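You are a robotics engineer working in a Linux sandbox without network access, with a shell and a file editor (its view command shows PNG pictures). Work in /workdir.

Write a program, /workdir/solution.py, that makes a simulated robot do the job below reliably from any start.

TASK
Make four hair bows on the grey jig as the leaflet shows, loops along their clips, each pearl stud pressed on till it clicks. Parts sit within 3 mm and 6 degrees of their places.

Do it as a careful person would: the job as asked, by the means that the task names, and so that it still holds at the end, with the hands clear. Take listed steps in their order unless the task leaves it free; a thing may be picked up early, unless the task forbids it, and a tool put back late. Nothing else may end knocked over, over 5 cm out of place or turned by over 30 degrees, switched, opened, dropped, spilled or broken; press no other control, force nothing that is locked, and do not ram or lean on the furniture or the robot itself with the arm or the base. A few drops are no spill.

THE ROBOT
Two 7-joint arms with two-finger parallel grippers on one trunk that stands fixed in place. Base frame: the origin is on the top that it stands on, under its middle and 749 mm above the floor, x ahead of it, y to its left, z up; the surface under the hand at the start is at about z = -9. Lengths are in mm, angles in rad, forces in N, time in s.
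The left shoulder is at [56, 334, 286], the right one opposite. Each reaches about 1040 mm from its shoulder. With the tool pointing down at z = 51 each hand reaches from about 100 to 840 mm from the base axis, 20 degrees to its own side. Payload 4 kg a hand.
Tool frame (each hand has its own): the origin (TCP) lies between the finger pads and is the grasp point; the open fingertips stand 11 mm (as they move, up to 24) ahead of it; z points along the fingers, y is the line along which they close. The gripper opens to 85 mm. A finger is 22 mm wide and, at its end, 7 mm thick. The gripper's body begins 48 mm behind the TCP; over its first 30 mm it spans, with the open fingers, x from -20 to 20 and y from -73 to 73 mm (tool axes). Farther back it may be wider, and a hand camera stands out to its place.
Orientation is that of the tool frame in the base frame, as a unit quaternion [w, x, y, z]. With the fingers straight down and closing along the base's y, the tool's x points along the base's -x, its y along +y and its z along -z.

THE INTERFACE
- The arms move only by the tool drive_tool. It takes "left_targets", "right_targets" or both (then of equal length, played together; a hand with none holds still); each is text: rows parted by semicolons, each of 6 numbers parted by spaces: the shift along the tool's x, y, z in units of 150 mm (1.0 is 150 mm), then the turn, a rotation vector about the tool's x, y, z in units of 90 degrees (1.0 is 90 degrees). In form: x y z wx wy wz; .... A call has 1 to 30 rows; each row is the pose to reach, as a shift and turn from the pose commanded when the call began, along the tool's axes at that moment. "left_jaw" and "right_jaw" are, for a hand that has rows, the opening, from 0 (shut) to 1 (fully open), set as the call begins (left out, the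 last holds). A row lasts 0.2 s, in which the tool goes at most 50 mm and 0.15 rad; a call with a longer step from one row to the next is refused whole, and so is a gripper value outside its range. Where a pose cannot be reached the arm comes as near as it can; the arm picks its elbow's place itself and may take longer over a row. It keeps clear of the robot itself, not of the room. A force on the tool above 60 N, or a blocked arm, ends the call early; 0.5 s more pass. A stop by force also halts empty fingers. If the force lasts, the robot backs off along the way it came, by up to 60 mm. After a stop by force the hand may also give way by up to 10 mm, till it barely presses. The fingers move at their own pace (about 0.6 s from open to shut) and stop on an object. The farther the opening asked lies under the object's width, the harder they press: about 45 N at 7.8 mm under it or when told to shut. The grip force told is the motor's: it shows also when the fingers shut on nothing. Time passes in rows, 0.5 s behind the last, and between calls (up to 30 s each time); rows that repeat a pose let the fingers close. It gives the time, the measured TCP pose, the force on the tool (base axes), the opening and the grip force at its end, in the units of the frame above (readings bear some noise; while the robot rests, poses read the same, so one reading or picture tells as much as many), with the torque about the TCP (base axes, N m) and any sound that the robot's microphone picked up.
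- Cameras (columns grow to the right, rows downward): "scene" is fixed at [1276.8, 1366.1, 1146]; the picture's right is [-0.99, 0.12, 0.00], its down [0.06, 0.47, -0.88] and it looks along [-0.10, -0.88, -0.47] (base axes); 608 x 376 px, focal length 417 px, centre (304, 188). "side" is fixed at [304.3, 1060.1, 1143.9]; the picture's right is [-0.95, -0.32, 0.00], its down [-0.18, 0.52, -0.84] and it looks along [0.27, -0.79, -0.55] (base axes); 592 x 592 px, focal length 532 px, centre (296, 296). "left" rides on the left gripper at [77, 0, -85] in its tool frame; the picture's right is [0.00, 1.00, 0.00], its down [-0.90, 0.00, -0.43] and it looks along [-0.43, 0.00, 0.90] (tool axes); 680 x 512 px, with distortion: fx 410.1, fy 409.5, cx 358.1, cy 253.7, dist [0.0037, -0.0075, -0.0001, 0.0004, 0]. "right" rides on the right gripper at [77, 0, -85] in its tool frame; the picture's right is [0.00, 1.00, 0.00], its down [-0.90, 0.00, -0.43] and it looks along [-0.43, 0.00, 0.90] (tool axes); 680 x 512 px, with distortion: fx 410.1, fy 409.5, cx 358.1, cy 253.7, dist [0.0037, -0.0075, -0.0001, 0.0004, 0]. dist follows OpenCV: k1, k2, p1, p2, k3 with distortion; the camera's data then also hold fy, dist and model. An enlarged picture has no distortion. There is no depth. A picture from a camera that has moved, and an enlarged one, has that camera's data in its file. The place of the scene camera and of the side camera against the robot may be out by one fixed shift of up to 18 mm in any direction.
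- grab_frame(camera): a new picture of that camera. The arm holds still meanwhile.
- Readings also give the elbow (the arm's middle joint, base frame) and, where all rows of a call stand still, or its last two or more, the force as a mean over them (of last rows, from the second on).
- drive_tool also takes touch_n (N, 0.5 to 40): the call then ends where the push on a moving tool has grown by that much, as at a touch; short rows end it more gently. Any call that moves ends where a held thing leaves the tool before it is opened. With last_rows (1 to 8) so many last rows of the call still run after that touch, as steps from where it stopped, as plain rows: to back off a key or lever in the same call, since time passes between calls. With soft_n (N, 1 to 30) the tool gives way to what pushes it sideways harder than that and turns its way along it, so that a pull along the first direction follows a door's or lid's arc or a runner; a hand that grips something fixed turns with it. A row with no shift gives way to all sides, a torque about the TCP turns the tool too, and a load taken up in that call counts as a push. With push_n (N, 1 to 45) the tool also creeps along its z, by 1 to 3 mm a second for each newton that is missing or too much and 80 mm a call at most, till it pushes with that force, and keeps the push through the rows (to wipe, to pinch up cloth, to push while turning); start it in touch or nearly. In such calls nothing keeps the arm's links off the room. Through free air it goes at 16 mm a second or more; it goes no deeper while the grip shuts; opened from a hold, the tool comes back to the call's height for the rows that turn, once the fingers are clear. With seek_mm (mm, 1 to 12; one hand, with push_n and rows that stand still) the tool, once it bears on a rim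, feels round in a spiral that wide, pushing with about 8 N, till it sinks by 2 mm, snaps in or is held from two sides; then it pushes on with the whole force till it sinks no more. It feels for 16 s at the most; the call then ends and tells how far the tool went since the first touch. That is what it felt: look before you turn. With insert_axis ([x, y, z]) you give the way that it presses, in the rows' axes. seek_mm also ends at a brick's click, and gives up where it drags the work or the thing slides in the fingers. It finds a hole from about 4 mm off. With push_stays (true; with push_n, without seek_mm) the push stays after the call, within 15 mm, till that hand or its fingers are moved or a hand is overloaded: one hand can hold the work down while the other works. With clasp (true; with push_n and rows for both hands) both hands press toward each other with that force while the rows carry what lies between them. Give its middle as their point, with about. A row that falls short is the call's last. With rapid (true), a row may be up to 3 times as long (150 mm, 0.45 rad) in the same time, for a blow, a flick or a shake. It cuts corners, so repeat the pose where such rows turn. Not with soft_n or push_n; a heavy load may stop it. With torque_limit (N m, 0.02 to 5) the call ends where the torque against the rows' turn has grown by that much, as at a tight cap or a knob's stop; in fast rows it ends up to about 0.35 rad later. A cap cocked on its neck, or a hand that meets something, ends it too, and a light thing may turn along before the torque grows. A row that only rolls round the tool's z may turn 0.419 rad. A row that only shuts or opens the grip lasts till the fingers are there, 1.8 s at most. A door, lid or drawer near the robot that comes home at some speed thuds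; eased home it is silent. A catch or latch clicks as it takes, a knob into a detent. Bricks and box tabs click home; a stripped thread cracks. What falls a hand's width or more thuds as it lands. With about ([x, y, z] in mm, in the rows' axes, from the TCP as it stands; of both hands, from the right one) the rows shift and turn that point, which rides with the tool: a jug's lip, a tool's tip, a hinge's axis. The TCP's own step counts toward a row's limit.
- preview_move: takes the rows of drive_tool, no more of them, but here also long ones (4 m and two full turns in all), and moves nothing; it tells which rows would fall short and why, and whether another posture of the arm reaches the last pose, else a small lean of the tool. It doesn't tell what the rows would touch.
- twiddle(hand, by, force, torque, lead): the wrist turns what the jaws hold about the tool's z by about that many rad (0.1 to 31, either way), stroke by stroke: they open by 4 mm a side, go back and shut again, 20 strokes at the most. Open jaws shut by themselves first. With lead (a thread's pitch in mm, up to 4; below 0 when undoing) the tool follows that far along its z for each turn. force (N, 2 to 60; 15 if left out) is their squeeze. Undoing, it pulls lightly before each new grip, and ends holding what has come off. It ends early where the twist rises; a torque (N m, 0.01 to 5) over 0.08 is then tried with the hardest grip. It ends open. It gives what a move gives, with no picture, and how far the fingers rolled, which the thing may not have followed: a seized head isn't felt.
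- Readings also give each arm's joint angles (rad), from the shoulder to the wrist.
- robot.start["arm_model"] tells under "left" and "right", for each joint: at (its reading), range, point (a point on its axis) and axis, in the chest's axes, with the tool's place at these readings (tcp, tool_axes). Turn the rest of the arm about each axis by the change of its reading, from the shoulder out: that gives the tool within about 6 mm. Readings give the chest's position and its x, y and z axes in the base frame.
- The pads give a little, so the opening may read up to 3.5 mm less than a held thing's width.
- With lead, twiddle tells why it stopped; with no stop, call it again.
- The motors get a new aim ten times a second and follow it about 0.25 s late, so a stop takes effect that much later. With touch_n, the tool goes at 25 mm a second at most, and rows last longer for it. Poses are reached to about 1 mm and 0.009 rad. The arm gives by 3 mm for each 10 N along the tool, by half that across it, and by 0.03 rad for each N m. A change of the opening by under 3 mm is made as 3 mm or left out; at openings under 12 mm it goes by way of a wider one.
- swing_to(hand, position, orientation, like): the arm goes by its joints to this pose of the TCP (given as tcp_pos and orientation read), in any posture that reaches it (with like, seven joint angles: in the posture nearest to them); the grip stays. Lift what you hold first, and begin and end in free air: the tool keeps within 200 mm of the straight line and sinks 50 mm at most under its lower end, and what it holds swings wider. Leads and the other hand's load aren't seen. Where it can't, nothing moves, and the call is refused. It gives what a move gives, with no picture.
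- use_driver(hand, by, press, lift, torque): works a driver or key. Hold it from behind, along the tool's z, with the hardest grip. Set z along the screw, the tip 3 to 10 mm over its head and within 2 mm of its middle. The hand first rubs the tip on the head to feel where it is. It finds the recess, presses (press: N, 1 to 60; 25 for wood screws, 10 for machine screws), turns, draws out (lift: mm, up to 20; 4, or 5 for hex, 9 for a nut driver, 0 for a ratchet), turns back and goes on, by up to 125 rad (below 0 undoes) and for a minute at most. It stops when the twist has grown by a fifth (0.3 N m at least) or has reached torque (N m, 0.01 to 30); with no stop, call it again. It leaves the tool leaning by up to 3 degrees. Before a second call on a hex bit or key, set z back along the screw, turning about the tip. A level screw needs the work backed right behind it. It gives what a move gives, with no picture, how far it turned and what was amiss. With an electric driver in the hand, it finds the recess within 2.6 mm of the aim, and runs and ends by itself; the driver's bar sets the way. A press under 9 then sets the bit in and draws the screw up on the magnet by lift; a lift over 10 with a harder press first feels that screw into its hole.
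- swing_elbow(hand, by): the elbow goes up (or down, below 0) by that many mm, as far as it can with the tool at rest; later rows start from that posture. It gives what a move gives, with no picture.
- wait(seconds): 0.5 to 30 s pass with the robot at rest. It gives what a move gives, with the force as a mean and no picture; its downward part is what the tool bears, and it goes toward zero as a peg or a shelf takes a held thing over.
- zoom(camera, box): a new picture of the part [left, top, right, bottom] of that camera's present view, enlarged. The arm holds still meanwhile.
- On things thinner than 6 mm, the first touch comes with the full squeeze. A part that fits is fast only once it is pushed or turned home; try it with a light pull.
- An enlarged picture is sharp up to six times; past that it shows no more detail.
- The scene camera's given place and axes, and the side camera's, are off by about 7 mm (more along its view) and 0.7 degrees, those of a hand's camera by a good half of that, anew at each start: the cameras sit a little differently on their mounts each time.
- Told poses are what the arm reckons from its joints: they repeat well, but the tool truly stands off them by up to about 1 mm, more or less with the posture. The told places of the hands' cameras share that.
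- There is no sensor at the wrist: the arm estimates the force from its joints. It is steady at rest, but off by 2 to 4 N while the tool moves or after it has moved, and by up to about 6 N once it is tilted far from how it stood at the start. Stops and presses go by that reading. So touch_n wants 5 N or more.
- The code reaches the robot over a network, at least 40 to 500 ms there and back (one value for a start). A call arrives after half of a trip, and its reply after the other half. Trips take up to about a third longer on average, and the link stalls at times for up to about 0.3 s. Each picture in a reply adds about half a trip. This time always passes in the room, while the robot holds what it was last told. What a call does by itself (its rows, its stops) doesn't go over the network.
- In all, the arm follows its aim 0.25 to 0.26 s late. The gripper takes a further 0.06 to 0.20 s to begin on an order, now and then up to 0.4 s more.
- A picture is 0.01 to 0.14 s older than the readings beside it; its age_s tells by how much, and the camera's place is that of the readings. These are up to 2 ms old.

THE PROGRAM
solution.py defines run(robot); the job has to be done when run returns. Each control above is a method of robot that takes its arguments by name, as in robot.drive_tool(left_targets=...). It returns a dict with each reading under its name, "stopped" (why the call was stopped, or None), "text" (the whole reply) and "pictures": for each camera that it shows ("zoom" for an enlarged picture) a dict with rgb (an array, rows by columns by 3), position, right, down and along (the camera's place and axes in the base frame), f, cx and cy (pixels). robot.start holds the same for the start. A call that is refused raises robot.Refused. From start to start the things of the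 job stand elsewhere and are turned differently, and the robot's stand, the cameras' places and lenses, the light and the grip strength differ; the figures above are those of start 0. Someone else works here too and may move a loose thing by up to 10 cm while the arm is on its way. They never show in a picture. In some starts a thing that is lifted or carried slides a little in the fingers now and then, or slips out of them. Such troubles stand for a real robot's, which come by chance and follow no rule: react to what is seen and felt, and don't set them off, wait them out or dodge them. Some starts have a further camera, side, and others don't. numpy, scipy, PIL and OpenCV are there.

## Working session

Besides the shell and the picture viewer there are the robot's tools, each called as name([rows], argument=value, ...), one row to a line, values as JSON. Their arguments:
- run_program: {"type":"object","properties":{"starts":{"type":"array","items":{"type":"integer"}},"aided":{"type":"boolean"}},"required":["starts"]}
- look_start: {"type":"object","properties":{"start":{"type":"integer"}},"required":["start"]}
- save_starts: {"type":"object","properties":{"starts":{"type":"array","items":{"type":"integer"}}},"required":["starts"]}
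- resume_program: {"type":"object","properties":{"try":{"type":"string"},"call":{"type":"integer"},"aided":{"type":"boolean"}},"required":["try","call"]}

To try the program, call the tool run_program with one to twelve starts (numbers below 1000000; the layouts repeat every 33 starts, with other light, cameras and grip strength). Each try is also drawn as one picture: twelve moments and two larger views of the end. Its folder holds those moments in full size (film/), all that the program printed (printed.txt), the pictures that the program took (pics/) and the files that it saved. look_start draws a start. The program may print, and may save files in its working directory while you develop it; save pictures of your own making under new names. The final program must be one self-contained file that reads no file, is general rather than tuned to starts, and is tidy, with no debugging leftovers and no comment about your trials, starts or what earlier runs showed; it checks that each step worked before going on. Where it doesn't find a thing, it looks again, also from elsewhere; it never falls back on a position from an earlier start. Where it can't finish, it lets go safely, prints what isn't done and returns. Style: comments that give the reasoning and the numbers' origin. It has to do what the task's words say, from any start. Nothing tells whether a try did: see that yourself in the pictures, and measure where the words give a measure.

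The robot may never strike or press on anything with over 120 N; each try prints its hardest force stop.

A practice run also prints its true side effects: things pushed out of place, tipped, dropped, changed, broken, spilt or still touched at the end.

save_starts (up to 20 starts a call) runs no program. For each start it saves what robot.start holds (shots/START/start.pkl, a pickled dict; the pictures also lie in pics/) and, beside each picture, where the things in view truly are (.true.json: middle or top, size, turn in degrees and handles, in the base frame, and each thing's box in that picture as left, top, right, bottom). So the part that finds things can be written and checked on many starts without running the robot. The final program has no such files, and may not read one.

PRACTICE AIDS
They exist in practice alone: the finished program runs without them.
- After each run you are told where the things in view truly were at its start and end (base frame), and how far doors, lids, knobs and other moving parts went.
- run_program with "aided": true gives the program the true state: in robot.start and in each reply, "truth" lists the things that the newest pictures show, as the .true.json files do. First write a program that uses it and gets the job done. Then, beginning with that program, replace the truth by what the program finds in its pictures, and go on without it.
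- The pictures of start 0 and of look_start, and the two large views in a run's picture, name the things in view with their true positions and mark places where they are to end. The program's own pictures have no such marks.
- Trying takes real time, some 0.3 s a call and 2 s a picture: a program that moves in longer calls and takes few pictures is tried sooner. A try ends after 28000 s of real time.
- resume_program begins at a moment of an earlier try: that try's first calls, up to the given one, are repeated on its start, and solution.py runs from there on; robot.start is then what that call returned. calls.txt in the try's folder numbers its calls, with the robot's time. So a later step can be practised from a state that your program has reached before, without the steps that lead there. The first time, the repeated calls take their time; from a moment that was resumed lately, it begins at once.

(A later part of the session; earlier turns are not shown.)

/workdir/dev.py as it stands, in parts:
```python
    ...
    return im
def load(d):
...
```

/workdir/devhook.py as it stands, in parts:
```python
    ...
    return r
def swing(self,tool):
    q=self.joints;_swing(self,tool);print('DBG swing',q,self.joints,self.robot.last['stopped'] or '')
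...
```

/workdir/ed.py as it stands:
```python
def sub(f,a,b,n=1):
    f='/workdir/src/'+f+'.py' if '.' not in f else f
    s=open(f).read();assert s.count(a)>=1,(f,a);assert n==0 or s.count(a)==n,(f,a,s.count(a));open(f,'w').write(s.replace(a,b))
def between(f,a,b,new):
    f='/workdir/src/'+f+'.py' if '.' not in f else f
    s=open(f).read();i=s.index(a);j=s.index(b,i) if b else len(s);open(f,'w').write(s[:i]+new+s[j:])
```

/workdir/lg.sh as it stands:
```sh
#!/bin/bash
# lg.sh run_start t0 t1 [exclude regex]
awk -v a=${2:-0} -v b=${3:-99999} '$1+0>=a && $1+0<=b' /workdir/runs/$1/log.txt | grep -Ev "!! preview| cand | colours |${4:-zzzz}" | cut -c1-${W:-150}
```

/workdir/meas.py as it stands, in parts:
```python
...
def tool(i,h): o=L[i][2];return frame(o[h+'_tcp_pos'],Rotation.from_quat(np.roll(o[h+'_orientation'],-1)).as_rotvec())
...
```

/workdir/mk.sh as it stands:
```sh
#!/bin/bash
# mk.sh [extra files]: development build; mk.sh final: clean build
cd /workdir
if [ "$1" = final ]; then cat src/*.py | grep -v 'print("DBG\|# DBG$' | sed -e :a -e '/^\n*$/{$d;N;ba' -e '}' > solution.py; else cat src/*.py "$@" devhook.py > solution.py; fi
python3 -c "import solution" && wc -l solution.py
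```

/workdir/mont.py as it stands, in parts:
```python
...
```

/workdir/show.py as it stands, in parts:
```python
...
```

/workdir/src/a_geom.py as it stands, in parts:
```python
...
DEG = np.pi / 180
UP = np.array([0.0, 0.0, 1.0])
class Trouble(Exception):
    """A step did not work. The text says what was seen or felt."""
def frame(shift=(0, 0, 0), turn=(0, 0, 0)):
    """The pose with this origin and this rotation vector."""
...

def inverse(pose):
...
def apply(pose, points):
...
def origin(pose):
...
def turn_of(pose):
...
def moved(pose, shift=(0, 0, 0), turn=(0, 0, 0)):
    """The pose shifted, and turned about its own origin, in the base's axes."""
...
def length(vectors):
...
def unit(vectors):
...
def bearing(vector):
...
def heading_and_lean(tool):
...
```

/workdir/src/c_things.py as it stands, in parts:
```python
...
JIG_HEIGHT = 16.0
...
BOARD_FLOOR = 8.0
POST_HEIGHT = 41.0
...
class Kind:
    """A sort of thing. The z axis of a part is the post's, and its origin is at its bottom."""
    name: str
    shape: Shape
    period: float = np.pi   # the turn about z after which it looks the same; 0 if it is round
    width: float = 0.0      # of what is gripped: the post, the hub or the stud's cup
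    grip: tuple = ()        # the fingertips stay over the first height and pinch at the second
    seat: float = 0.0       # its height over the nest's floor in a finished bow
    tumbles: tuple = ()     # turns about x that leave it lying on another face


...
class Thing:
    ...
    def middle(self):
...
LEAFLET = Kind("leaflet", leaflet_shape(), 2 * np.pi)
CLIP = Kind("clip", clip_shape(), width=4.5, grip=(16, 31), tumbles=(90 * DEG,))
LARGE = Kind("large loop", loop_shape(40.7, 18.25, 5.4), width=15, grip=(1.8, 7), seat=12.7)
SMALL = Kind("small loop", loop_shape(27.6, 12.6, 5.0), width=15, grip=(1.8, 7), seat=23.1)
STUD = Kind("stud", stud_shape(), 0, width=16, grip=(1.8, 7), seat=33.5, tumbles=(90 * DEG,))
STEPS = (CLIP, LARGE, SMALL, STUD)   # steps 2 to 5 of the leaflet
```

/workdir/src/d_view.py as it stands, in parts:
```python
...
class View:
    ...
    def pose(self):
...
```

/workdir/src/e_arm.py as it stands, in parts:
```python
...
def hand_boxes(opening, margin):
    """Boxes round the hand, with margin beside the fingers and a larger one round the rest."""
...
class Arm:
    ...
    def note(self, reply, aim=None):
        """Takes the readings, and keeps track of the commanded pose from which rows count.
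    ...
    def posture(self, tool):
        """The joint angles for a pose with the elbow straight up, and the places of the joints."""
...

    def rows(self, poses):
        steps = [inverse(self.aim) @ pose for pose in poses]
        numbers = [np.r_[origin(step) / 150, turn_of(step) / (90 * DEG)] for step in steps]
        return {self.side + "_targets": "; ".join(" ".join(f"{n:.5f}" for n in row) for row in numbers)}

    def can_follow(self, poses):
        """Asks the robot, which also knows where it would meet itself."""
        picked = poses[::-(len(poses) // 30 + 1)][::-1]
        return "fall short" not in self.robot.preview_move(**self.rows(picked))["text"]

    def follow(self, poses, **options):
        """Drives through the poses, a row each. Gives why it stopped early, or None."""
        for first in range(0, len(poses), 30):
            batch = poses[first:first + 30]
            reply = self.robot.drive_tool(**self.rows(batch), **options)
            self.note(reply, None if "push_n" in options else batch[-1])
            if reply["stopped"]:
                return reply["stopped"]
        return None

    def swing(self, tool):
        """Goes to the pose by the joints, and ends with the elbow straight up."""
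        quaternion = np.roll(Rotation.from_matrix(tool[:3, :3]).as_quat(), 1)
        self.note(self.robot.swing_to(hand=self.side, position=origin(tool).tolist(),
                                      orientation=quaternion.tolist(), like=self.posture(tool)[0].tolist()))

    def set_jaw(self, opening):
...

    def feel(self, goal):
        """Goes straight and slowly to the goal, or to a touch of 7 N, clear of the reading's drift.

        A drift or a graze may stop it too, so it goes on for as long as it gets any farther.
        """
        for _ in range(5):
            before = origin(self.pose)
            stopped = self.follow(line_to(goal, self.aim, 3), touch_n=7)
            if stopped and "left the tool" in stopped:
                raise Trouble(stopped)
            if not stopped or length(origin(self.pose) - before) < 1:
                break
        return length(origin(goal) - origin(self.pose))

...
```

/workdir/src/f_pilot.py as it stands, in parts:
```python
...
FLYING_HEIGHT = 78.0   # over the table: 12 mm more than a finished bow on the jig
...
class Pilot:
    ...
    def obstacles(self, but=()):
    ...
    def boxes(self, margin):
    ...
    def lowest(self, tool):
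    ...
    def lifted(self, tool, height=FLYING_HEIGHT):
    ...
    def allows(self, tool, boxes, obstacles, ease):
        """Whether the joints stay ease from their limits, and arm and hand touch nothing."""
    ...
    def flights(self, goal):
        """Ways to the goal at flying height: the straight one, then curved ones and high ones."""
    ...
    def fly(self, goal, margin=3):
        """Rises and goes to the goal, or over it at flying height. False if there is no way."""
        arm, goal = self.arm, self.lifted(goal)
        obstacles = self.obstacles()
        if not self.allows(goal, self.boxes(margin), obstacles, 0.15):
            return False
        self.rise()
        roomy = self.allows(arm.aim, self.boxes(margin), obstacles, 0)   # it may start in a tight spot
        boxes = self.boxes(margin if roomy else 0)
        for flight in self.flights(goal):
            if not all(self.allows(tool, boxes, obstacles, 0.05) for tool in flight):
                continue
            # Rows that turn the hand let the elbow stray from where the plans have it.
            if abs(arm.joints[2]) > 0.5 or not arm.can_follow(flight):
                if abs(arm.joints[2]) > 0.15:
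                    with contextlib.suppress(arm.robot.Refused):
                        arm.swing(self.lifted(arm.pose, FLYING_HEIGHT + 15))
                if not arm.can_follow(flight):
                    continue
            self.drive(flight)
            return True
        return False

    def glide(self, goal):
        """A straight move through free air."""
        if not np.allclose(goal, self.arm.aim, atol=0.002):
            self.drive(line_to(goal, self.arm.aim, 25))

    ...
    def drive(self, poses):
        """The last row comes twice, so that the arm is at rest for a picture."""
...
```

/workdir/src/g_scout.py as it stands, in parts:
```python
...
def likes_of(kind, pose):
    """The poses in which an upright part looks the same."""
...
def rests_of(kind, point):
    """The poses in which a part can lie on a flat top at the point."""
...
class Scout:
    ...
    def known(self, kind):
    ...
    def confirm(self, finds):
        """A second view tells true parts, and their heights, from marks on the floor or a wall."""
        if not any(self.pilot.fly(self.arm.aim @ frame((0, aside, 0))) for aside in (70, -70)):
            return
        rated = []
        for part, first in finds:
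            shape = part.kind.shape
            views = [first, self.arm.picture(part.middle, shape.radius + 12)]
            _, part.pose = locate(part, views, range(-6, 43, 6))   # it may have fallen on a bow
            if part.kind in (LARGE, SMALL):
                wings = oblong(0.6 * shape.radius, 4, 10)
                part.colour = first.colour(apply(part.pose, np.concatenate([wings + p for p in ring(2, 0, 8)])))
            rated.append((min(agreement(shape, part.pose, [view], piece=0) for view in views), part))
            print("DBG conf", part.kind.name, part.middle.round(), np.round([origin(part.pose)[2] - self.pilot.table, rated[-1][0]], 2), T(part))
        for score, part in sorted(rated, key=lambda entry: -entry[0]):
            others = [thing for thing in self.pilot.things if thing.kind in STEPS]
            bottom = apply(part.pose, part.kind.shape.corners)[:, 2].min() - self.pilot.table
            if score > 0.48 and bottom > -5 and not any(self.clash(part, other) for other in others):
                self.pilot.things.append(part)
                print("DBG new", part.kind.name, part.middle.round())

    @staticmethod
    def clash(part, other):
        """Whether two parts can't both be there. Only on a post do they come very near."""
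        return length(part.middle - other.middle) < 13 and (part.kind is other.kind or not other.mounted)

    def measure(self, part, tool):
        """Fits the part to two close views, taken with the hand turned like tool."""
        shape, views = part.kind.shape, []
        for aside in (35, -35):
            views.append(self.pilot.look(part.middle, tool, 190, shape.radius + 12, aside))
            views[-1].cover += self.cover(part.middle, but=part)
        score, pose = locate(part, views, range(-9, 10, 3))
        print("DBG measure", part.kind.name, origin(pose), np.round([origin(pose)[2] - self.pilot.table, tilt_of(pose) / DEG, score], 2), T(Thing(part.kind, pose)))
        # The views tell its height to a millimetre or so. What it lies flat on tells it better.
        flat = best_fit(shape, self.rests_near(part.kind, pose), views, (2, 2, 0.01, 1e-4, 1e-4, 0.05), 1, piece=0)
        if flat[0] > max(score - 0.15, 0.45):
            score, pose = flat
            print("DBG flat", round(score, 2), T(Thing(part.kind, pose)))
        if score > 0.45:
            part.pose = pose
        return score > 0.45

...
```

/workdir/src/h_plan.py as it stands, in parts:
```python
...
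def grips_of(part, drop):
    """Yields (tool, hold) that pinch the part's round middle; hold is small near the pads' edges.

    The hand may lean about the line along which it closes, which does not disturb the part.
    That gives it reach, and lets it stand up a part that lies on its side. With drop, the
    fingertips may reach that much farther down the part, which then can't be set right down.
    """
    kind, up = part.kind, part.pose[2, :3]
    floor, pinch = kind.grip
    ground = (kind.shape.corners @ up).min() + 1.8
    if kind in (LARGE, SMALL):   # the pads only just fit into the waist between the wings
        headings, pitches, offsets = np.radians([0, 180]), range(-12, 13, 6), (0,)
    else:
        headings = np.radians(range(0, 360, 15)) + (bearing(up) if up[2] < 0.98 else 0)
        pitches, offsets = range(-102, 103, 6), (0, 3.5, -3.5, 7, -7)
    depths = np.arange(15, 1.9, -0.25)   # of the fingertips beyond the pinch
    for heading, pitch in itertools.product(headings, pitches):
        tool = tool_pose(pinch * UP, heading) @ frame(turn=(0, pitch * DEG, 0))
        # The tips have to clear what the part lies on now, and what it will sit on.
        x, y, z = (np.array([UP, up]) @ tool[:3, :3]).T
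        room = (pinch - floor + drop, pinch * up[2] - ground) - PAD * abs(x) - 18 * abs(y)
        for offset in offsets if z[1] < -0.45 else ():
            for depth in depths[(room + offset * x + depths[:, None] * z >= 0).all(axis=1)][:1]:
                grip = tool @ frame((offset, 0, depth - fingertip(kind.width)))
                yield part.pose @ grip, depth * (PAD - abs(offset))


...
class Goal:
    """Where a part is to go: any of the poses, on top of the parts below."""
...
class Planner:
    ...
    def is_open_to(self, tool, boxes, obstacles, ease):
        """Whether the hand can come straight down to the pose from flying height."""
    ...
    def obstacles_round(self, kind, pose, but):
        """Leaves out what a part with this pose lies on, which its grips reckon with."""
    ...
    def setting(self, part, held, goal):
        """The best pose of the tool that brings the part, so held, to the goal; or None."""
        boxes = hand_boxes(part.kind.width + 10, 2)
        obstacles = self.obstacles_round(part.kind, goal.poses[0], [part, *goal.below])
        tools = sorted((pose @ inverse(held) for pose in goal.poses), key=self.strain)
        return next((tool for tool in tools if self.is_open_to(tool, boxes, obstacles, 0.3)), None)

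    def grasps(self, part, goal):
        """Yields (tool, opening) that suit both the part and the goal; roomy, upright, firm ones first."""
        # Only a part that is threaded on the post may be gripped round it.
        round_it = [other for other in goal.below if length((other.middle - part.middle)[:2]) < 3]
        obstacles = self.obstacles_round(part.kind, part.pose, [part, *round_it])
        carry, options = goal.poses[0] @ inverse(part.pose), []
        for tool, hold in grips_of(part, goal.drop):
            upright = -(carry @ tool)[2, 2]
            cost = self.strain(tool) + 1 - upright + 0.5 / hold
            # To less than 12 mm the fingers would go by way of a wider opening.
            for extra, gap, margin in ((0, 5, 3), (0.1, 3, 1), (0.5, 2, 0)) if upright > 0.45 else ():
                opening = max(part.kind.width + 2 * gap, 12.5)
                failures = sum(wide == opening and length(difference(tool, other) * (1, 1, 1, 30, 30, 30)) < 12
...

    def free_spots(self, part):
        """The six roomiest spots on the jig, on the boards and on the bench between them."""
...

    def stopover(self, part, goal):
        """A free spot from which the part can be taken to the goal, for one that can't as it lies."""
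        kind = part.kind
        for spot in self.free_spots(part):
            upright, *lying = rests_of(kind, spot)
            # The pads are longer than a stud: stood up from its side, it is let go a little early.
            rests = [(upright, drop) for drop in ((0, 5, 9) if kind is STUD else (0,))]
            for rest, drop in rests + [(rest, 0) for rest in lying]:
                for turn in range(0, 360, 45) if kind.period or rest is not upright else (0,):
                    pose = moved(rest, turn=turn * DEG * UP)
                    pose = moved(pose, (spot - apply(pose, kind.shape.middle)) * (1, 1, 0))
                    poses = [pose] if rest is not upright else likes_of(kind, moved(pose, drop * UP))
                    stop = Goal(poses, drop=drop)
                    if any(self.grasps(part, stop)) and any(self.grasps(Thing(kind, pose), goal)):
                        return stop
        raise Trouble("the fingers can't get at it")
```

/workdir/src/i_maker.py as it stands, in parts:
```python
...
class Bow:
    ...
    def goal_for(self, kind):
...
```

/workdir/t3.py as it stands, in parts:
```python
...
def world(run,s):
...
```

```bash
cd /workdir && ./lg.sh 013_start11 415 640 "refused" | head -50; python3 - <<'E'
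from dev import *
tr,L=load('runs/013_start11')
for n in range(113,120):
    t=L[n]['tool'];h,l=heading_and_lean(t);print(n,L[n]['tag'],origin(t),round(h/DEG),l/DEG,L[n]['point'])
E
grep -n "" runs/013_start11/calls.txt | awk '/ 4[0-4][0-9]\.[0-9]/' | grep -v preview | cut -c1-120 | head -20
```

```text
 415.5 #114 ==== clip 1
 424.3 #114 swing [ 0.71  0.34  0.31  1.63  0.4   0.76 -0.47] [ 0.49  0.34  0.01  1.63  0.56  0.81 -0.6 ] 
 509.1 #116 measure clip [-8.56 29.28 40.96] [44.82 27.27  0.26] T?
 509.1 #116 The clip for bow 2: it isn't where it was seen
 527.2 #125 swing [ 0.09  0.07 -0.77  2.04 -0.59  1.23  1.17] [ 0.73  0.04 -0.1   2.06 -0.62  1.26  1.22] 
 528.8 #126 conf stud [-143.   23.   45.] [49.02  0.26] T?
 528.8 #127 conf stud [-20.  34.  16.] [20.22  0.18] T?
 528.8 #128 conf clip [-128.   19.   48.] [30.55  0.19] T?
 528.8 #129 conf clip [-102.   19.   24.] [6.9  0.17] T?
 528.8 #130 conf clip [-139.   19.   41.] [24.3   0.22] T?
 528.8 #131 conf clip [-111.   32.   52.] [34.37  0.06] T?
 528.8 #132 conf clip [-91.  19.  17.] [-0.58  0.22] T?
 528.8 #132 ==== clip 2
 545.7 #133 swing [ 0.27  1.    0.58  1.06 -0.61  0.99  0.39] [ 0.02  0.94  0.    1.02 -0.01  0.94  0.07] 
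 547.3 #134 measure clip [ 801.19 -255.95    3.03] [ 6.88 90.33  0.77] T[-0.7 -0.5 -0.1] yaw -0.1 tilt 90
 547.3 #134 flat 0.77 T[-0.7 -0.5 -0.2] yaw -0.1 tilt 90
 547.3 #134 The clip for bow 3: the fingers can't get at it
 558.4 #136 ==== clip 1
 570.4 #138 measure clip [595.32  18.54  -4.46] [-0.6   0.61  0.8 ] T[ 0.3 -0.2 -0.5] yaw 1.3 tilt 0
 570.4 #138 flat 0.79 T[ 0.3 -0.1  0.1] yaw 1.4 tilt 0
 572.9 #138 grasp [595.33  18.89  36.38] -151 [-0.  0.] 14.5 [ 0.    0.   40.23]
 576.0 #139 above [-0.1 -0.  -0. ] 0.7
 581.2 #139 shut 4.6 91.0 [ 0.21  0.11 40.16]
 588.5 #141 site 1 [-0.06 -0.21  0.  ] 0.81
 590.3 #142 load [-0.    0.01  0.48  0.01 -0.02 -0.87] 0.79 4.6 T[-0.1  0.6 -0.8] yaw 2.0 tilt 0
 593.8 #142 down [0. 0.] [-0.06  0.46 -0.29] [-0.6 -0.5  2.3] 4.6
 602.2 #144 measure clip [423.93  50.23  12.41] [16.26  0.49  0.83] T[ 0.  -0.9  0.4] yaw 0.3 tilt 0
 602.2 #144 flat 0.81 T[-0.  -0.9  0.1] yaw 0.3 tilt 0
 602.2 #144 misfit [-0.12 -0.49  0.   -0.   -0.    0.58] []
 602.2 #144 ==== clip 2
 610.8 #146 measure clip [ 801.2  -256.06    3.31] [ 7.17 89.96  0.79] T[-0.7 -0.6  0.3] yaw -0.1 tilt 90
 610.8 #146 flat 0.78 T[-0.8 -0.6 -0.2] yaw -0.1 tilt 90
 610.8 #146 The clip for bow 3: the fingers can't get at it
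 621.5 #148 ==== clip 2
 632.4 #150 measure clip [ 800.91 -255.93    2.3 ] [ 6.16 90.32  0.75] T[-1.  -0.4 -0.8] yaw 0.2 tilt 90
 632.4 #150 flat 0.76 T[-0.8 -0.5 -0.2] yaw -0.0 tilt 90
 632.4 #150 The clip for bow 3: the fingers can't get at it
113 recover [ 760.64 -238.57   99.89] -175 [  0.8  -14.19   0.  ] [ 760.8  -238.19    4.14]
114 overlook [ 605.03 -177.51  303.54] -169 [ -9.62 -32.38   0.  ] [ 760.8  -238.19    4.14]
115 measure [ 18.42  33.7  163.35] -74 [-14.94  -3.22   0.  ] [-17.66  27.02  60.56]
116 measure [-65.91  40.92 158.29] -99 [-21.57  -4.78   0.  ] [-17.66  27.02  60.56]
117 recover [-65.83  41.02 158.21] -99 [-21.58  -4.77   0.  ] [-65.91  40.92   4.14]
118 overlook [ 99.67 -28.5  296.14] -78 [17.64 30.14 -0.  ] [-65.91  40.92   4.14]
119 spot_parts [ 99.74 -28.45 296.17] -78 [17.62 30.15 -0.  ] [-175.08   18.88    9.6 ]
281:281 402.9 s swing_to
283:283 404.4 s drive_tool
284:284 404.6 s zoom
285:285 410.7 s zoom
286:286 412.9 s drive_tool
288:288 415.5 s drive_tool
289:289 415.7 s zoom
290:290 422.1 s drive_tool
292:292 424.3 s swing_to
325:325 440.1 s drive_tool
326:326 440.3 s zoom
```

```bash
cd /workdir && grep -h "conf .*T?" runs/013_start*/log.txt | awk '{s=$(NF-1); gsub(/\]/,"",s); if (s+0>0.38 || $(NF-1)=="]") print}' | cut -c1-110; grep -n " new " runs/013_start11/log.txt | cut -c1-70 | head -24
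```

```text
  77.8 #25 conf stud [303. 227.   7.] [8.05 0.53] T?
 157.5 #62 conf stud [204. 155.   8.] [5.6  0.83] T?
  98.8 #39 conf stud [254. 303.  12.] [7.33 0.88] T?
 139.3 #57 conf stud [-13.  31.  51.] [54.49  0.48] T?
 139.3 #59 conf clip [-18.  27.  61.] [43.42  0.5 ] T?
 139.3 #60 conf clip [-2. 27. 49.] [32.2  0.4] T?
 139.3 #61 conf clip [ 4. 27. 63.] [46.07  0.42] T?
  99.8 #38 conf stud [194. 138.   8.] [9.02 0.86] T?
 133.0 #56 conf stud [-48. -33.   4.] [12.75  0.44] T?
  77.2 #28 conf stud [285. 272.   8.] [5.82 0.84] T?
 121.8 #35 conf stud [212. 118.  11.] [9.41 0.84] T?
 143.5 #48 conf clip [-29.  32.  25.] [10.36  0.39] T?
 143.5 #49 conf clip [-55.  16.   9.] [-0.06  0.3 ] T?
 143.5 #50 conf clip [-14.  29.  36.] [23.86  0.41] T?
14:  62.8 #12 new stud [233.  63.   8.]
24:  73.7 #22 new clip [ 711. -171.   26.]
25:  73.7 #22 new large loop [ 652. -137.   10.]
26:  73.7 #22 new large loop [690. -93.  10.]
27:  73.7 #22 new large loop [ 614. -180.   11.]
33:  86.4 #28 new small loop [354. 258.   8.]
34:  86.4 #28 new small loop [319. 212.   8.]
46:  98.8 #40 new stud [204. 259.  12.]
47:  98.8 #40 new stud [242. 244.  12.]
48:  98.8 #40 new stud [254. 303.  12.]
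49:  98.8 #40 new small loop [269. 173.   9.]
50:  98.8 #40 new small loop [248. 121.   9.]
69: 139.3 #61 new clip [-18.  27.  61.]
75: 156.4 #67 new clip [ 627. -274.   26.]
76: 156.4 #67 new clip [ 691. -231.   22.]
79: 166.8 #70 new clip [ 817. -270.    4.]
83: 185.3 #74 new large loop [ 491. -456.    3.]
109: 266.9 #94 new clip [470.  97.   2.]
480: 765.9 #171 new large loop [679. -86.  11.]
```

```bash
cd /workdir && python3 show.py 013_start11 500 2 111 114 && cat > t4.py <<'E'
from t3 import *
m=world('013',11);P=m.pilot
for t in P.things:
    if t.kind not in STEPS or t.kind is CLIP: print(t.kind.name,origin(t.pose),round(bearing(t.pose[:,0])/DEG),t.pose[:3,2])
print(m.arm.shoulder,m.arm.links,m.arm.limits.T)
E
python3 t4.py
```

```text
leaflet [ 322.76 -123.86   -3.08] 132 [0. 0. 1.]
jig [435.4  -18.52  12.14] 133 [-0.  0.  1.]
board [ 667.16 -187.94   -3.86] 49 [ 0. -0.  1.]
board [265.47 217.32  -3.89] 53 [-0.  0.  1.]
clip [ 627. -273.    4.] 118 [0. 0. 1.]
clip [ 691. -229.    4.] -58 [0. 0. 1.]
clip [ 834.09 -282.5     3.  ] -130 [-0.77  0.64  0.  ]
clip [ 711. -170.    4.] -142 [0. 0. 1.]
[  60.  -329.9  285.8] [420.84 314.39 309.5 ] [[-3.05 -2.2  -3.05  0.35 -3.05  0.1  -3.05]
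 [ 3.05  2.2   3.05  2.53  3.05  2.04  3.05]]
```

View /workdir/tmp/m.png

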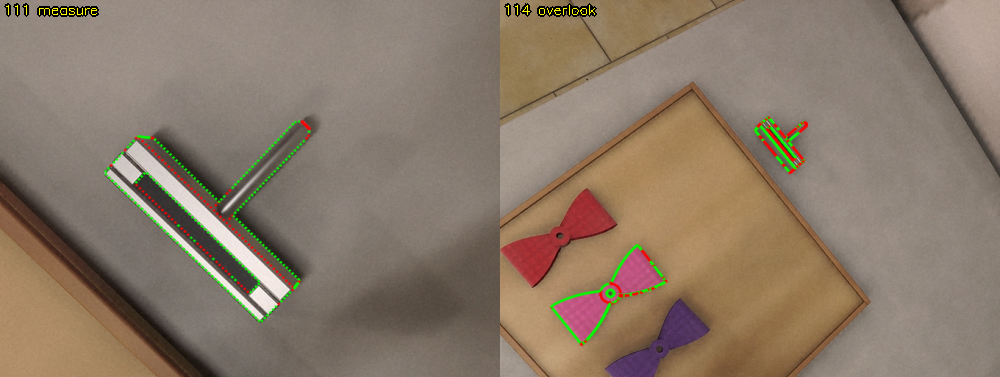

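```bash
cd /workdir && ./lg.sh 013_start12 360 470 "refused" | head -24; cat > t4.py <<'E'
from t3 import *
m=world('013',12);P=m.pilot
for t in P.things:
    if t.kind not in STEPS: print(t.kind.name,origin(t.pose),round(bearing(t.pose[:,0])/DEG),t.pose[:3,2])
L=m.scout.known(LEAFLET)[0]
p=m.scout.known(LARGE)[0]
for b in m.bows:
    goal=b.goal_for(LARGE);print(b.number,apply(inverse(L.pose),origin(b.site)))
    g=next(m.planner.grasps(p,goal),None)
    if g is None: print('none');continue
    held=inverse(g[0])@p.pose;tool=m.planner.setting(p,held,goal);h,l=heading_and_lean(tool);print(round(h/DEG),l/DEG)
    P.load=replace(p,pose=held);m.arm.opening=m.arm.jaw=15
    for a in (0,36,-36):
        print(a,[P.allows(P.lifted(tool@frame((0,a,0))),P.boxes(mm),P.obstacles(),.15) for mm in (0,1,2,3)],m.arm.posture(P.lifted(tool@frame((0,a,0))))[0])
    P.load=None
E
python3 t4.py
```

```text
 361.0 #118 measure clip [ 483.09 -124.37    6.95] [15.73  1.42  0.87] T[ 0.4  0.1 -0.1] yaw -0.1 tilt 0
 361.0 #118 misfit [-0.39  0.37  0.27  1.2  -0.76  0.38] []
 361.0 #118 ==== large loop 0
 369.4 #120 measure large loop [ 594.61 -330.05    0.42] [9.2  0.72 0.71] T[ 0.6 -0.   0.5] yaw 0.1 tilt 0
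 369.4 #120 flat 0.59 T[ 0.4  0.3 -0.7] yaw 0.1 tilt 0
 371.7 #120 grasp [ 594.38 -329.74   25.47] 116 [ 0. -0.] 25 [ 0.   -0.   26.25]
 376.2 #121 above [-0.45  0.08  0.01] 0.77
 380.2 #121 shut 15.2 40.3 [-0.46 -0.14 26.18]
 384.2 #121 swing [ 0.27  0.77  0.47  1.5  -0.4   0.96 -0.8 ] [ 0.01  0.72  0.02  1.46 -0.02  0.96 -1.09] 
 384.2 #121 The large loop for bow 1: the arm can't bring it to its place
 403.4 #123 ==== large loop 1
 416.3 #125 measure large loop [ 688.08 -222.68    0.05] [8.83 0.58 0.67] T[ 1.  -0.6  0.1] yaw 0.2 tilt 0
 416.3 #125 flat 0.61 T[ 1.  -0.5 -0.7] yaw 0.2 tilt 0
 418.6 #125 grasp [ 687.95 -222.52   25.47] 127 [-0. -0.] 25 [ 0.   -0.   26.25]
 423.2 #126 above [-0.23  0.03 -0.  ] 0.74
 427.5 #126 shut 14.8 34.2 [ 0.23  0.52 25.88]
 429.0 #126 The large loop for bow 2: the arm can't bring it to its place
 449.1 #128 ==== large loop 2
 461.5 #130 measure large loop [ 643.68 -259.33   -0.01] [8.77 0.21 0.7 ] T[ 0.7 -0.3  0.1] yaw -0.5 tilt 0
 461.5 #130 flat 0.66 T[ 0.6 -0.1 -0.7] yaw -0.5 tilt 0
 464.0 #130 grasp [ 643.56 -259.13   25.47] 127 [0. 0.] 25 [ 0.    0.   26.25]
 468.5 #131 above [-0.02  0.15  0.02] 0.75
leaflet [ 317.33 -180.8    -8.27] 129 [0. 0. 1.]
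jig [ 417.03 -102.14    7.22] 128 [-0. -0.  1.]
board [ 649.67 -311.93   -8.83] 40 [ 0. -0.  1.]
board [259.78 137.58  -8.81] 38 [-0.  0.  1.]
0 [ 56.83 -89.74  16.01]
-52 [ 0. -0.  0.]
0 [True, True, True, True] [ 0.71  0.49  0.    2.02 -0.    0.64  1.53]
36 [True, True, True, True] [ 0.71  0.54  0.    1.9  -0.    0.7   1.53]
-36 [True, True, True, True] [ 0.71  0.43  0.    2.13 -0.    0.58  1.52]
1 [  55.75 -165.73   16.4 ]
-52 [ 0. -0.  0.]
0 [True, True, True, True] [ 0.7   0.61  0.    1.76 -0.    0.77  1.54]
36 [True, True, True, True] [ 0.7   0.67  0.    1.63 -0.    0.84  1.54]
-36 [True, True, True, True] [ 0.71  0.55  0.    1.89 -0.    0.71  1.53]
2 [ -60.24 -164.08   16.24]
128 [ 0. -0.  0.]
0 [True, True, True, True] [ 0.45  0.63  0.    1.73 -0.    0.79 -1.36]
36 [True, True, True, True] [ 0.44  0.57  0.    1.85 -0.    0.73 -1.34]
-36 [True, True, True, True] [ 0.47  0.69  0.    1.59 -0.    0.86 -1.37]
3 [-59.16 -88.09  15.86]
128 [ 0. -0.  0.]
0 [True, True, True, True] [ 0.41  0.51  0.    1.98 -0.    0.66 -1.32]
36 [True, True, True, True] [ 0.39  0.45  0.    2.09 -0.    0.6  -1.29]
-36 [True, True, True, True] [ 0.43  0.56  0.    1.86  0.    0.72 -1.34]
```

```bash
cd /workdir && awk '$1+0>=380 && $1+0<=430' runs/013_start12/log.txt | grep "!! preview" | cut -c1-300 | head -4; for s in 0 1 11 12 19 48; do echo $s $(grep -c "!! preview" runs/013_start$s/log.txt) $(grep -c " swing " runs/013_start$s/log.txt); done; grep -h "!! preview" runs/013_start{0,1,12,19,48}/log.txt | sed 's/.*(row [0-9]*: //; s/;.*//' | sort | uniq -c
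```

```text
 381.8 #121 !! preview_move right hand would fall short: row 25, 26 (row 25: joint 6, 7 at its end (1 is at the shoulder); short by 3.0 mm and 0.541 rad; another posture of the arm reaches the last pose)
 384.2 #121 !! preview_move right hand would fall short: row 25, 26 (row 25: joint 6, 7 at its end (1 is at the shoulder); short by 1.0 mm and 0.541 rad; another posture of the arm reaches the last pose)
 384.2 #121 !! preview_move right hand would fall short: row 25, 26 (row 25: joint 6, 7 at its end (1 is at the shoulder); short by 2.0 mm and 0.506 rad; another posture of the arm reaches the last pose)
 384.2 #121 !! preview_move right hand would fall short: row 25, 26 (row 25: joint 6, 7 at its end (1 is at the shoulder); short by 2.0 mm and 0.506 rad; another posture of the arm reaches the last pose)
0 0 5
1 0 6
11 150 19
12 156 5
19 4 8
48 0 9
     94 joint 6, 7 at its end (1 is at the shoulder)
     66 joint 7 at its end (1 is at the shoulder)
```

```bash
cd /workdir && grep -h "touch \| push \|heard" runs/013_start{0,1}/log.txt | cut -c1-150 | head -30; grep -h -B3 "left the tool" runs/013_start*/log.txt | grep "shut\|!!" | cut -c1-100
```

```text
 989.9 #259 touch [ 0.28 -0.03  1.15]
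 991.7 #259 push 14 [0.98 0.57 0.75] [-0.5 -1.7 13.4] 0.0
 993.5 #259 !! drive_tool heard: snap
 993.5 #259 push 22 [3.38 2.77 0.25] [-2.7 -2.2 20.9] 0.0
 998.5 #261 misfit [-0.55  0.42 -0.68 -0.11 -0.07 -0.02] ['heard: snap']
1037.7 #269 touch [0.9  0.56 1.35]
1039.5 #269 !! drive_tool heard: snap
1039.5 #269 push 14 [2.5  2.46 0.45] [-0.4 -2.5 11.3] 0.0
1044.4 #271 misfit [-0.23  0.24  0.09  0.15 -0.13 -0.06] ['heard: snap']
1085.9 #279 touch [0.45 0.5  1.44]
1087.7 #279 !! drive_tool heard: snap
1087.7 #279 push 14 [2.45 2.5  0.34] [ 0.  -0.7 14.8] 0.0
1092.7 #281 misfit [-0.33  0.43  0.17  0.08  0.2   0.03] ['heard: snap']
 862.0 #186 shut 14.7 52.1 [ 0.84  0.52 25.93]
 865.5 #186 !! drive_tool stopped in row 6 (right hand): the held thing left the tool; the commanded
 239.9 #85 shut 4.6 90.8 [-0.53  0.16 40.85]
 251.9 #88 !! drive_tool stopped in row 4 (right hand): the held thing left the tool; the commanded 
 750.6 #167 shut 14.4 58.1 [-0.26 -0.63 25.46]
 753.8 #167 !! drive_tool stopped in row 3 (right hand): the held thing left the tool; the commanded
1097.8 #218 !! drive_tool stopped in row 4 (right hand): the held thing left the tool; the commanded
 267.7 #95 shut 4.4 51.7 [ 3.66 -0.08 39.89]
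 269.2 #95 !! drive_tool stopped in row 4 (right hand): the held thing left the tool; the commanded 
```

```bash
cd /workdir && cp -r src old/src_013 && python3 - <<'E'
from ed import *
# --- things
sub('c_things','''    width: float = 0.0      # of what is gripped: the post, the hub or the stud's cup
''','''    width: float = 0.0      # between the pads as they meet the post, the loop's waist or the stud's cup
''')
sub('c_things','width=15, grip=(1.8, 7), seat=12.7)','width=18.3, grip=(1.8, 7), seat=12.7)')
sub('c_things','width=15, grip=(1.8, 7), seat=23.1)','width=17.2, grip=(1.8, 7), seat=23.1)')
sub('c_things','STEPS = (CLIP','LOOPS = (LARGE, SMALL)\nSTEPS = (CLIP')
sub('g_scout','part.kind in (LARGE, SMALL)','part.kind in LOOPS')
sub('h_plan','kind in (LARGE, SMALL)','kind in LOOPS')
sub('h_plan','((0, 5, 3), (0.1, 3, 1), (0.5, 2, 0))','((0, 4.5, 3), (0.1, 3, 1), (0.5, 1.5, 0))')
sub('h_plan','hand_boxes(part.kind.width + 10, 2)','hand_boxes(part.kind.width + 9, 2)')
# --- arm
between('e_arm','    def rows(self, poses):','    def swing(','''    def rows(self, poses):
        rows, last = [], np.zeros(3)
        for step in inverse(self.aim) @ np.array(poses):
            turn = turn_of(step)
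            if length(turn - last) > np.pi:   # past half a turn, it has to count on
                turn -= 2 * np.pi * unit(turn)
            last = turn
            rows.append(" ".join(f"{n:.5f}" for n in np.r_[origin(step) / 150, turn / (90 * DEG)]))
        return {self.side + "_targets": "; ".join(rows)}

    def can_follow(self, poses):
        """Asks the robot, which also knows where it would meet itself."""
        picked = poses[::-(len(poses) // 30 + 1)][::-1]
        return "fall short" not in self.robot.preview_move(**self.rows(picked))["text"]

    def follow(self, poses, **options):
        """Drives through the poses, a row each. Gives why it stopped early, or None."""
        for first in range(0, len(poses), 20):   # so no call turns by half a turn
            batch = poses[first:first + 20]
            reply = self.robot.drive_tool(**self.rows(batch), **options)
            self.note(reply, batch[-1])
            if reply["stopped"]:
                return reply["stopped"]
        return None

''')
sub('e_arm','''    def feel(self, goal):''','''    def holds_something(self):
        return self.opening > self.jaw + 1.2

    def feel(self, goal):''')
# --- pilot
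between('f_pilot','        for flight in self.flights(goal):','    def glide(','''        tidied = abs(arm.joints[2]) < 0.15
        for flight in self.flights(goal):
            if not all(self.allows(tool, boxes, obstacles, 0.05) for tool in flight):
                continue
            # Rows that turn the hand let the elbow stray from where the plans have it.
            if not tidied and (abs(arm.joints[2]) > 0.5 or not arm.can_follow(flight)):
                tidied = True
                with contextlib.suppress(arm.robot.Refused):
                    arm.swing(self.lifted(arm.pose, FLYING_HEIGHT + 15))
            if arm.can_follow(flight):
                self.drive(flight)
                return True
        return False

    def hover(self, tool):
        """Comes over the pose at flying height, by a tight way if there is no roomy one."""
        return self.fly(tool) or self.fly(tool, margin=0)

''')
# --- scout
sub('g_scout','''            others = [thing for thing in self.pilot.things if thing.kind in STEPS]
            bottom = apply(part.pose, part.kind.shape.corners)[:, 2].min() - self.pilot.table
            if score > 0.48 and bottom > -5 and not any(self.clash(part, other) for other in others):
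''','''            if score > 0.48 and self.can_be_there(part):
''')
between('g_scout','    @staticmethod\n    def clash','    def measure(','''    def can_be_there(self, part):
        """A part lies clear of the robot's trunk, on something, and not within another part."""
        bottom = apply(part.pose, part.kind.shape.corners)[:, 2].min() - self.pilot.table
        highest = JIG_HEIGHT + POST_HEIGHT if length(part.middle - self.jig.middle) < 170 else BOARD_FLOOR + 12
        others = [thing for thing in self.pilot.things   # on a post, unlike parts come nearer
                  if thing.kind is part.kind or (thing.kind in STEPS and not thing.mounted)]
        return (length(part.middle[:2]) > 100 and -5 < bottom < highest
                and all(length(part.middle - other.middle) > 13 for other in others))

''')
# --- planner
sub('h_plan','''        # Only a part that is threaded on the post may be gripped round it.
        round_it = [other for other in goal.below if length((other.middle - part.middle)[:2]) < 3]
''','''        # Only a part that is threaded on a post may be gripped round it.
        round_it = [other for other in self.pilot.things
                    if other.mounted and length((other.middle - part.middle)[:2]) < 3]
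''')
between('h_plan','    def stopover(',None,'''    def stopover(self, part, goal):
        """Where to set down a part that can't be taken to the goal as it lies.

        It is stood up on a free spot, or else laid there so turned that it can be stood up next.
        """
        kind, spots = part.kind, self.free_spots(part)

        def stands(spot):
            # The pads are longer than a stud: stood up from its side, it is let go a little early.
            return [Goal(likes_of(kind, frame(spot + drop * UP)), drop=drop)
                    for drop in ((0, 5, 9) if kind is STUD else (0,))]

        for spot in spots:
            for stop in stands(spot):
                if any(self.grasps(part, stop)) and any(self.grasps(Thing(kind, frame(spot)), goal)):
                    return stop
        for spot, turn in itertools.product(spots, range(0, 360, 45)):
            for rest in rests_of(kind, spot)[1:]:
                pose = moved(rest, turn=turn * DEG * UP)
                stop = Goal([moved(pose, (spot - apply(pose, kind.shape.middle)) * (1, 1, 0))])
                if any(self.grasps(part, stop)) and any(self.grasps(Thing(kind, stop.poses[0]), stands(spot)[-1])):
                    return stop
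        raise Trouble("the fingers can't get at it")


''')
E
cat > t4.py <<'E'
from t3 import *
m=world('013',11);P=m.pilot
p=m.scout.known(CLIP)[2];mid=p.middle;p.pose=moved(p.pose,turn=np.pi*UP);p.pose=moved(p.pose,mid-p.middle)
for k in range(3):
    goal=m.bows[2].goal_for(CLIP);t0=time.time()
    g=next(m.planner.grasps(p,goal),None)
    if not g:
        goal=m.planner.stopover(p,goal);print('stop',origin(goal.poses[0]),goal.poses[0][:3,2],goal.drop);g=next(m.planner.grasps(p,goal),None)
    h,l=heading_and_lean(g[0]);print(p.kind.name,p.middle,round(h/DEG),l[:2]/DEG,g[1],origin(inverse(g[0])@p.pose),round(time.time()-t0,1))
    held=inverse(g[0])@p.pose;p.pose=m.planner.setting(p,held,goal)@held
E
./mk.sh && python3 t4.py
```

```text
1633 solution.pyTraceback (most recent call last):
  File "/workdir/t4.py", line 8, in <module>
    goal=m.planner.stopover(p,goal);print('stop',origin(goal.poses[0]),goal.poses[0][:3,2],goal.drop);g=next(m.planner.grasps(p,goal),None)
  File "/workdir/src/h_plan.py", line 129, in stopover
    raise Trouble("the fingers can't get at it")
dev.Trouble: the fingers can't get at it
```

```bash
cd /workdir && cat > t5.py <<'E'
from t3 import *
m=world('013',11);P=m.pilot;pl=m.planner
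p=m.scout.known(CLIP)[2];mid=p.middle;p.pose=moved(p.pose,turn=np.pi*UP);p.pose=moved(p.pose,mid-p.middle)
print(p.pose)
obs=pl.obstacles_round(CLIP,p.pose,[p])
n=0
for tool,hold in grips_of(p,0):
    ok=[pl.is_open_to(tool,hand_boxes(o,mm),obs,.22) for o,mm in ((13.5,3),(12.5,1),(12.5,0))]
    h,l=heading_and_lean(tool);n+=1
    if any(ok): print(round(h/DEG),(l[:2]/DEG).round(),round(hold),ok,origin(inverse(tool)@p.pose))
print(n,pl.free_spots(p))
E
python3 t5.py | tail -25
```

```text
[[   0.64   -0.      0.77  801.91]
 [   0.77    0.     -0.64 -255.5 ]
 [   0.      1.      0.      3.  ]
 [   0.      0.      0.      1.  ]]
46 [array([595.4 ,  21.48,  -3.86]), array([555.4 ,  61.48,  -3.86]), array([515.4 , 101.48,  -3.86]), array([475.4 , 141.48,  -3.86]), array([ 584.47, -222.02,    4.16]), array([185.24, 177.78,   4.11])]
```

```bash
cd /workdir && cat >> t5.py <<'E'
for tool,hold in grips_of(p,0):
    h,l=heading_and_lean(tool)
    if length(l)<.35: 
        B=hand_boxes(12.5,0);loc=apply(inverse(tool),obs)
        print(round(h/DEG),(l[:2]/DEG).round(),round(hold),m.arm.posture(tool)[0],round(P.lowest(tool)-P.table,1),((loc[:, None] > B[:, 0]) & (loc[:, None] < B[:, 1])).all(axis=2).any(0))
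E
python3 t5.py | tail -14
```

```text
-40 [-4. -5.] 24 [0.11 1.51 0.   0.   0.08 1.56 2.34] 16.0 [False False False False False False False]
-40 [-4. -5.] 30 [0.1  1.51 0.   0.   0.07 1.56 2.35] 16.0 [False False False False False False False]
-40 [-4. -5.] 18 [0.1  1.51 0.   0.   0.07 1.56 2.35] 15.9 [False False False False False False False]
-40 [-0.  0.] 52 [ 0.07  1.51  0.    0.   -0.    1.63  2.37] 16.1 [False False False False False False False]
-40 [-0.  0.] 36 [ 0.07  1.51  0.    0.   -0.    1.63  2.37] 16.1 [False False False False False False False]
-40 [-0.  0.] 36 [ 0.07  1.51  0.    0.   -0.    1.63  2.38] 16.1 [False False False False False False False]
-40 [-0.  0.] 19 [ 0.06  1.51  0.    0.   -0.    1.63  2.38] 16.1 [False False False False False False False]
-40 [4. 5.] 41 [ 0.04  1.51  0.    0.   -0.07  1.71  2.4 ] 15.9 [False False False False False False False]
-40 [4. 5.] 30 [ 0.04  1.51  0.    0.   -0.07  1.71  2.39] 16.0 [False False False False False False False]
-40 [4. 5.] 24 [ 0.04  1.51  0.    0.   -0.07  1.71  2.4 ] 16.0 [False False False False False False False]
-40 [4. 5.] 12 [ 0.03  1.51  0.    0.   -0.07  1.71  2.4 ] 15.9 [False False False False False False False]
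-40 [8. 9.] 28 [ 0.01  1.52  0.    0.   -0.14  1.78  2.41] 15.8 [False False False False False False False]
-40 [8. 9.] 24 [ 0.02  1.52  0.    0.   -0.14  1.78  2.41] 15.8 [False False False False False False False]
-40 [12. 14.] 19 [-0.01  1.53  0.    0.   -0.21  1.85  2.42] 15.5 [False False False False False False False]
```

```bash
cd /workdir && sed -i 's/if length(l)<.35: /if l[0]<-.1 and h>0:/' t5.py && python3 t5.py | tail -n +6 | cut -c1-80
```

```text
140 [-8. -9.] 28 [ 0.14  1.34  0.    0.4   0.16  1.26 -0.87] 15.8 [False False F
140 [-8. -9.] 24 [ 0.13  1.36  0.    0.36  0.16  1.28 -0.87] 15.8 [False False F
140 [-8. -9.] 16 [ 0.13  1.37  0.    0.33  0.16  1.3  -0.86] 15.8 [False False F
```

```bash
cd /workdir && sed -i 's/range(-102, 103, 6)/range(-132, 133, 6)/' src/h_plan.py && python3 t4.py
```

```text
stop [610.25   6.63   2.84] [-0.71  0.71  0.  ] 0.0
clip [ 818. -269.    3.] 140 [-15.43 -18.39] 13.5 [-31.82   0.     9.62] 2.2
stop [595.4   21.48  -3.86] [0. 0. 1.] 0
clip [595.4   21.48   2.84] 135 [-33.94 -33.94] 13.5 [13.74  0.   44.52] 0.8
clip [595.4   21.48  17.14] -150 [ 0. -0.] 13.5 [ 0.    0.   40.23] 0.1
```

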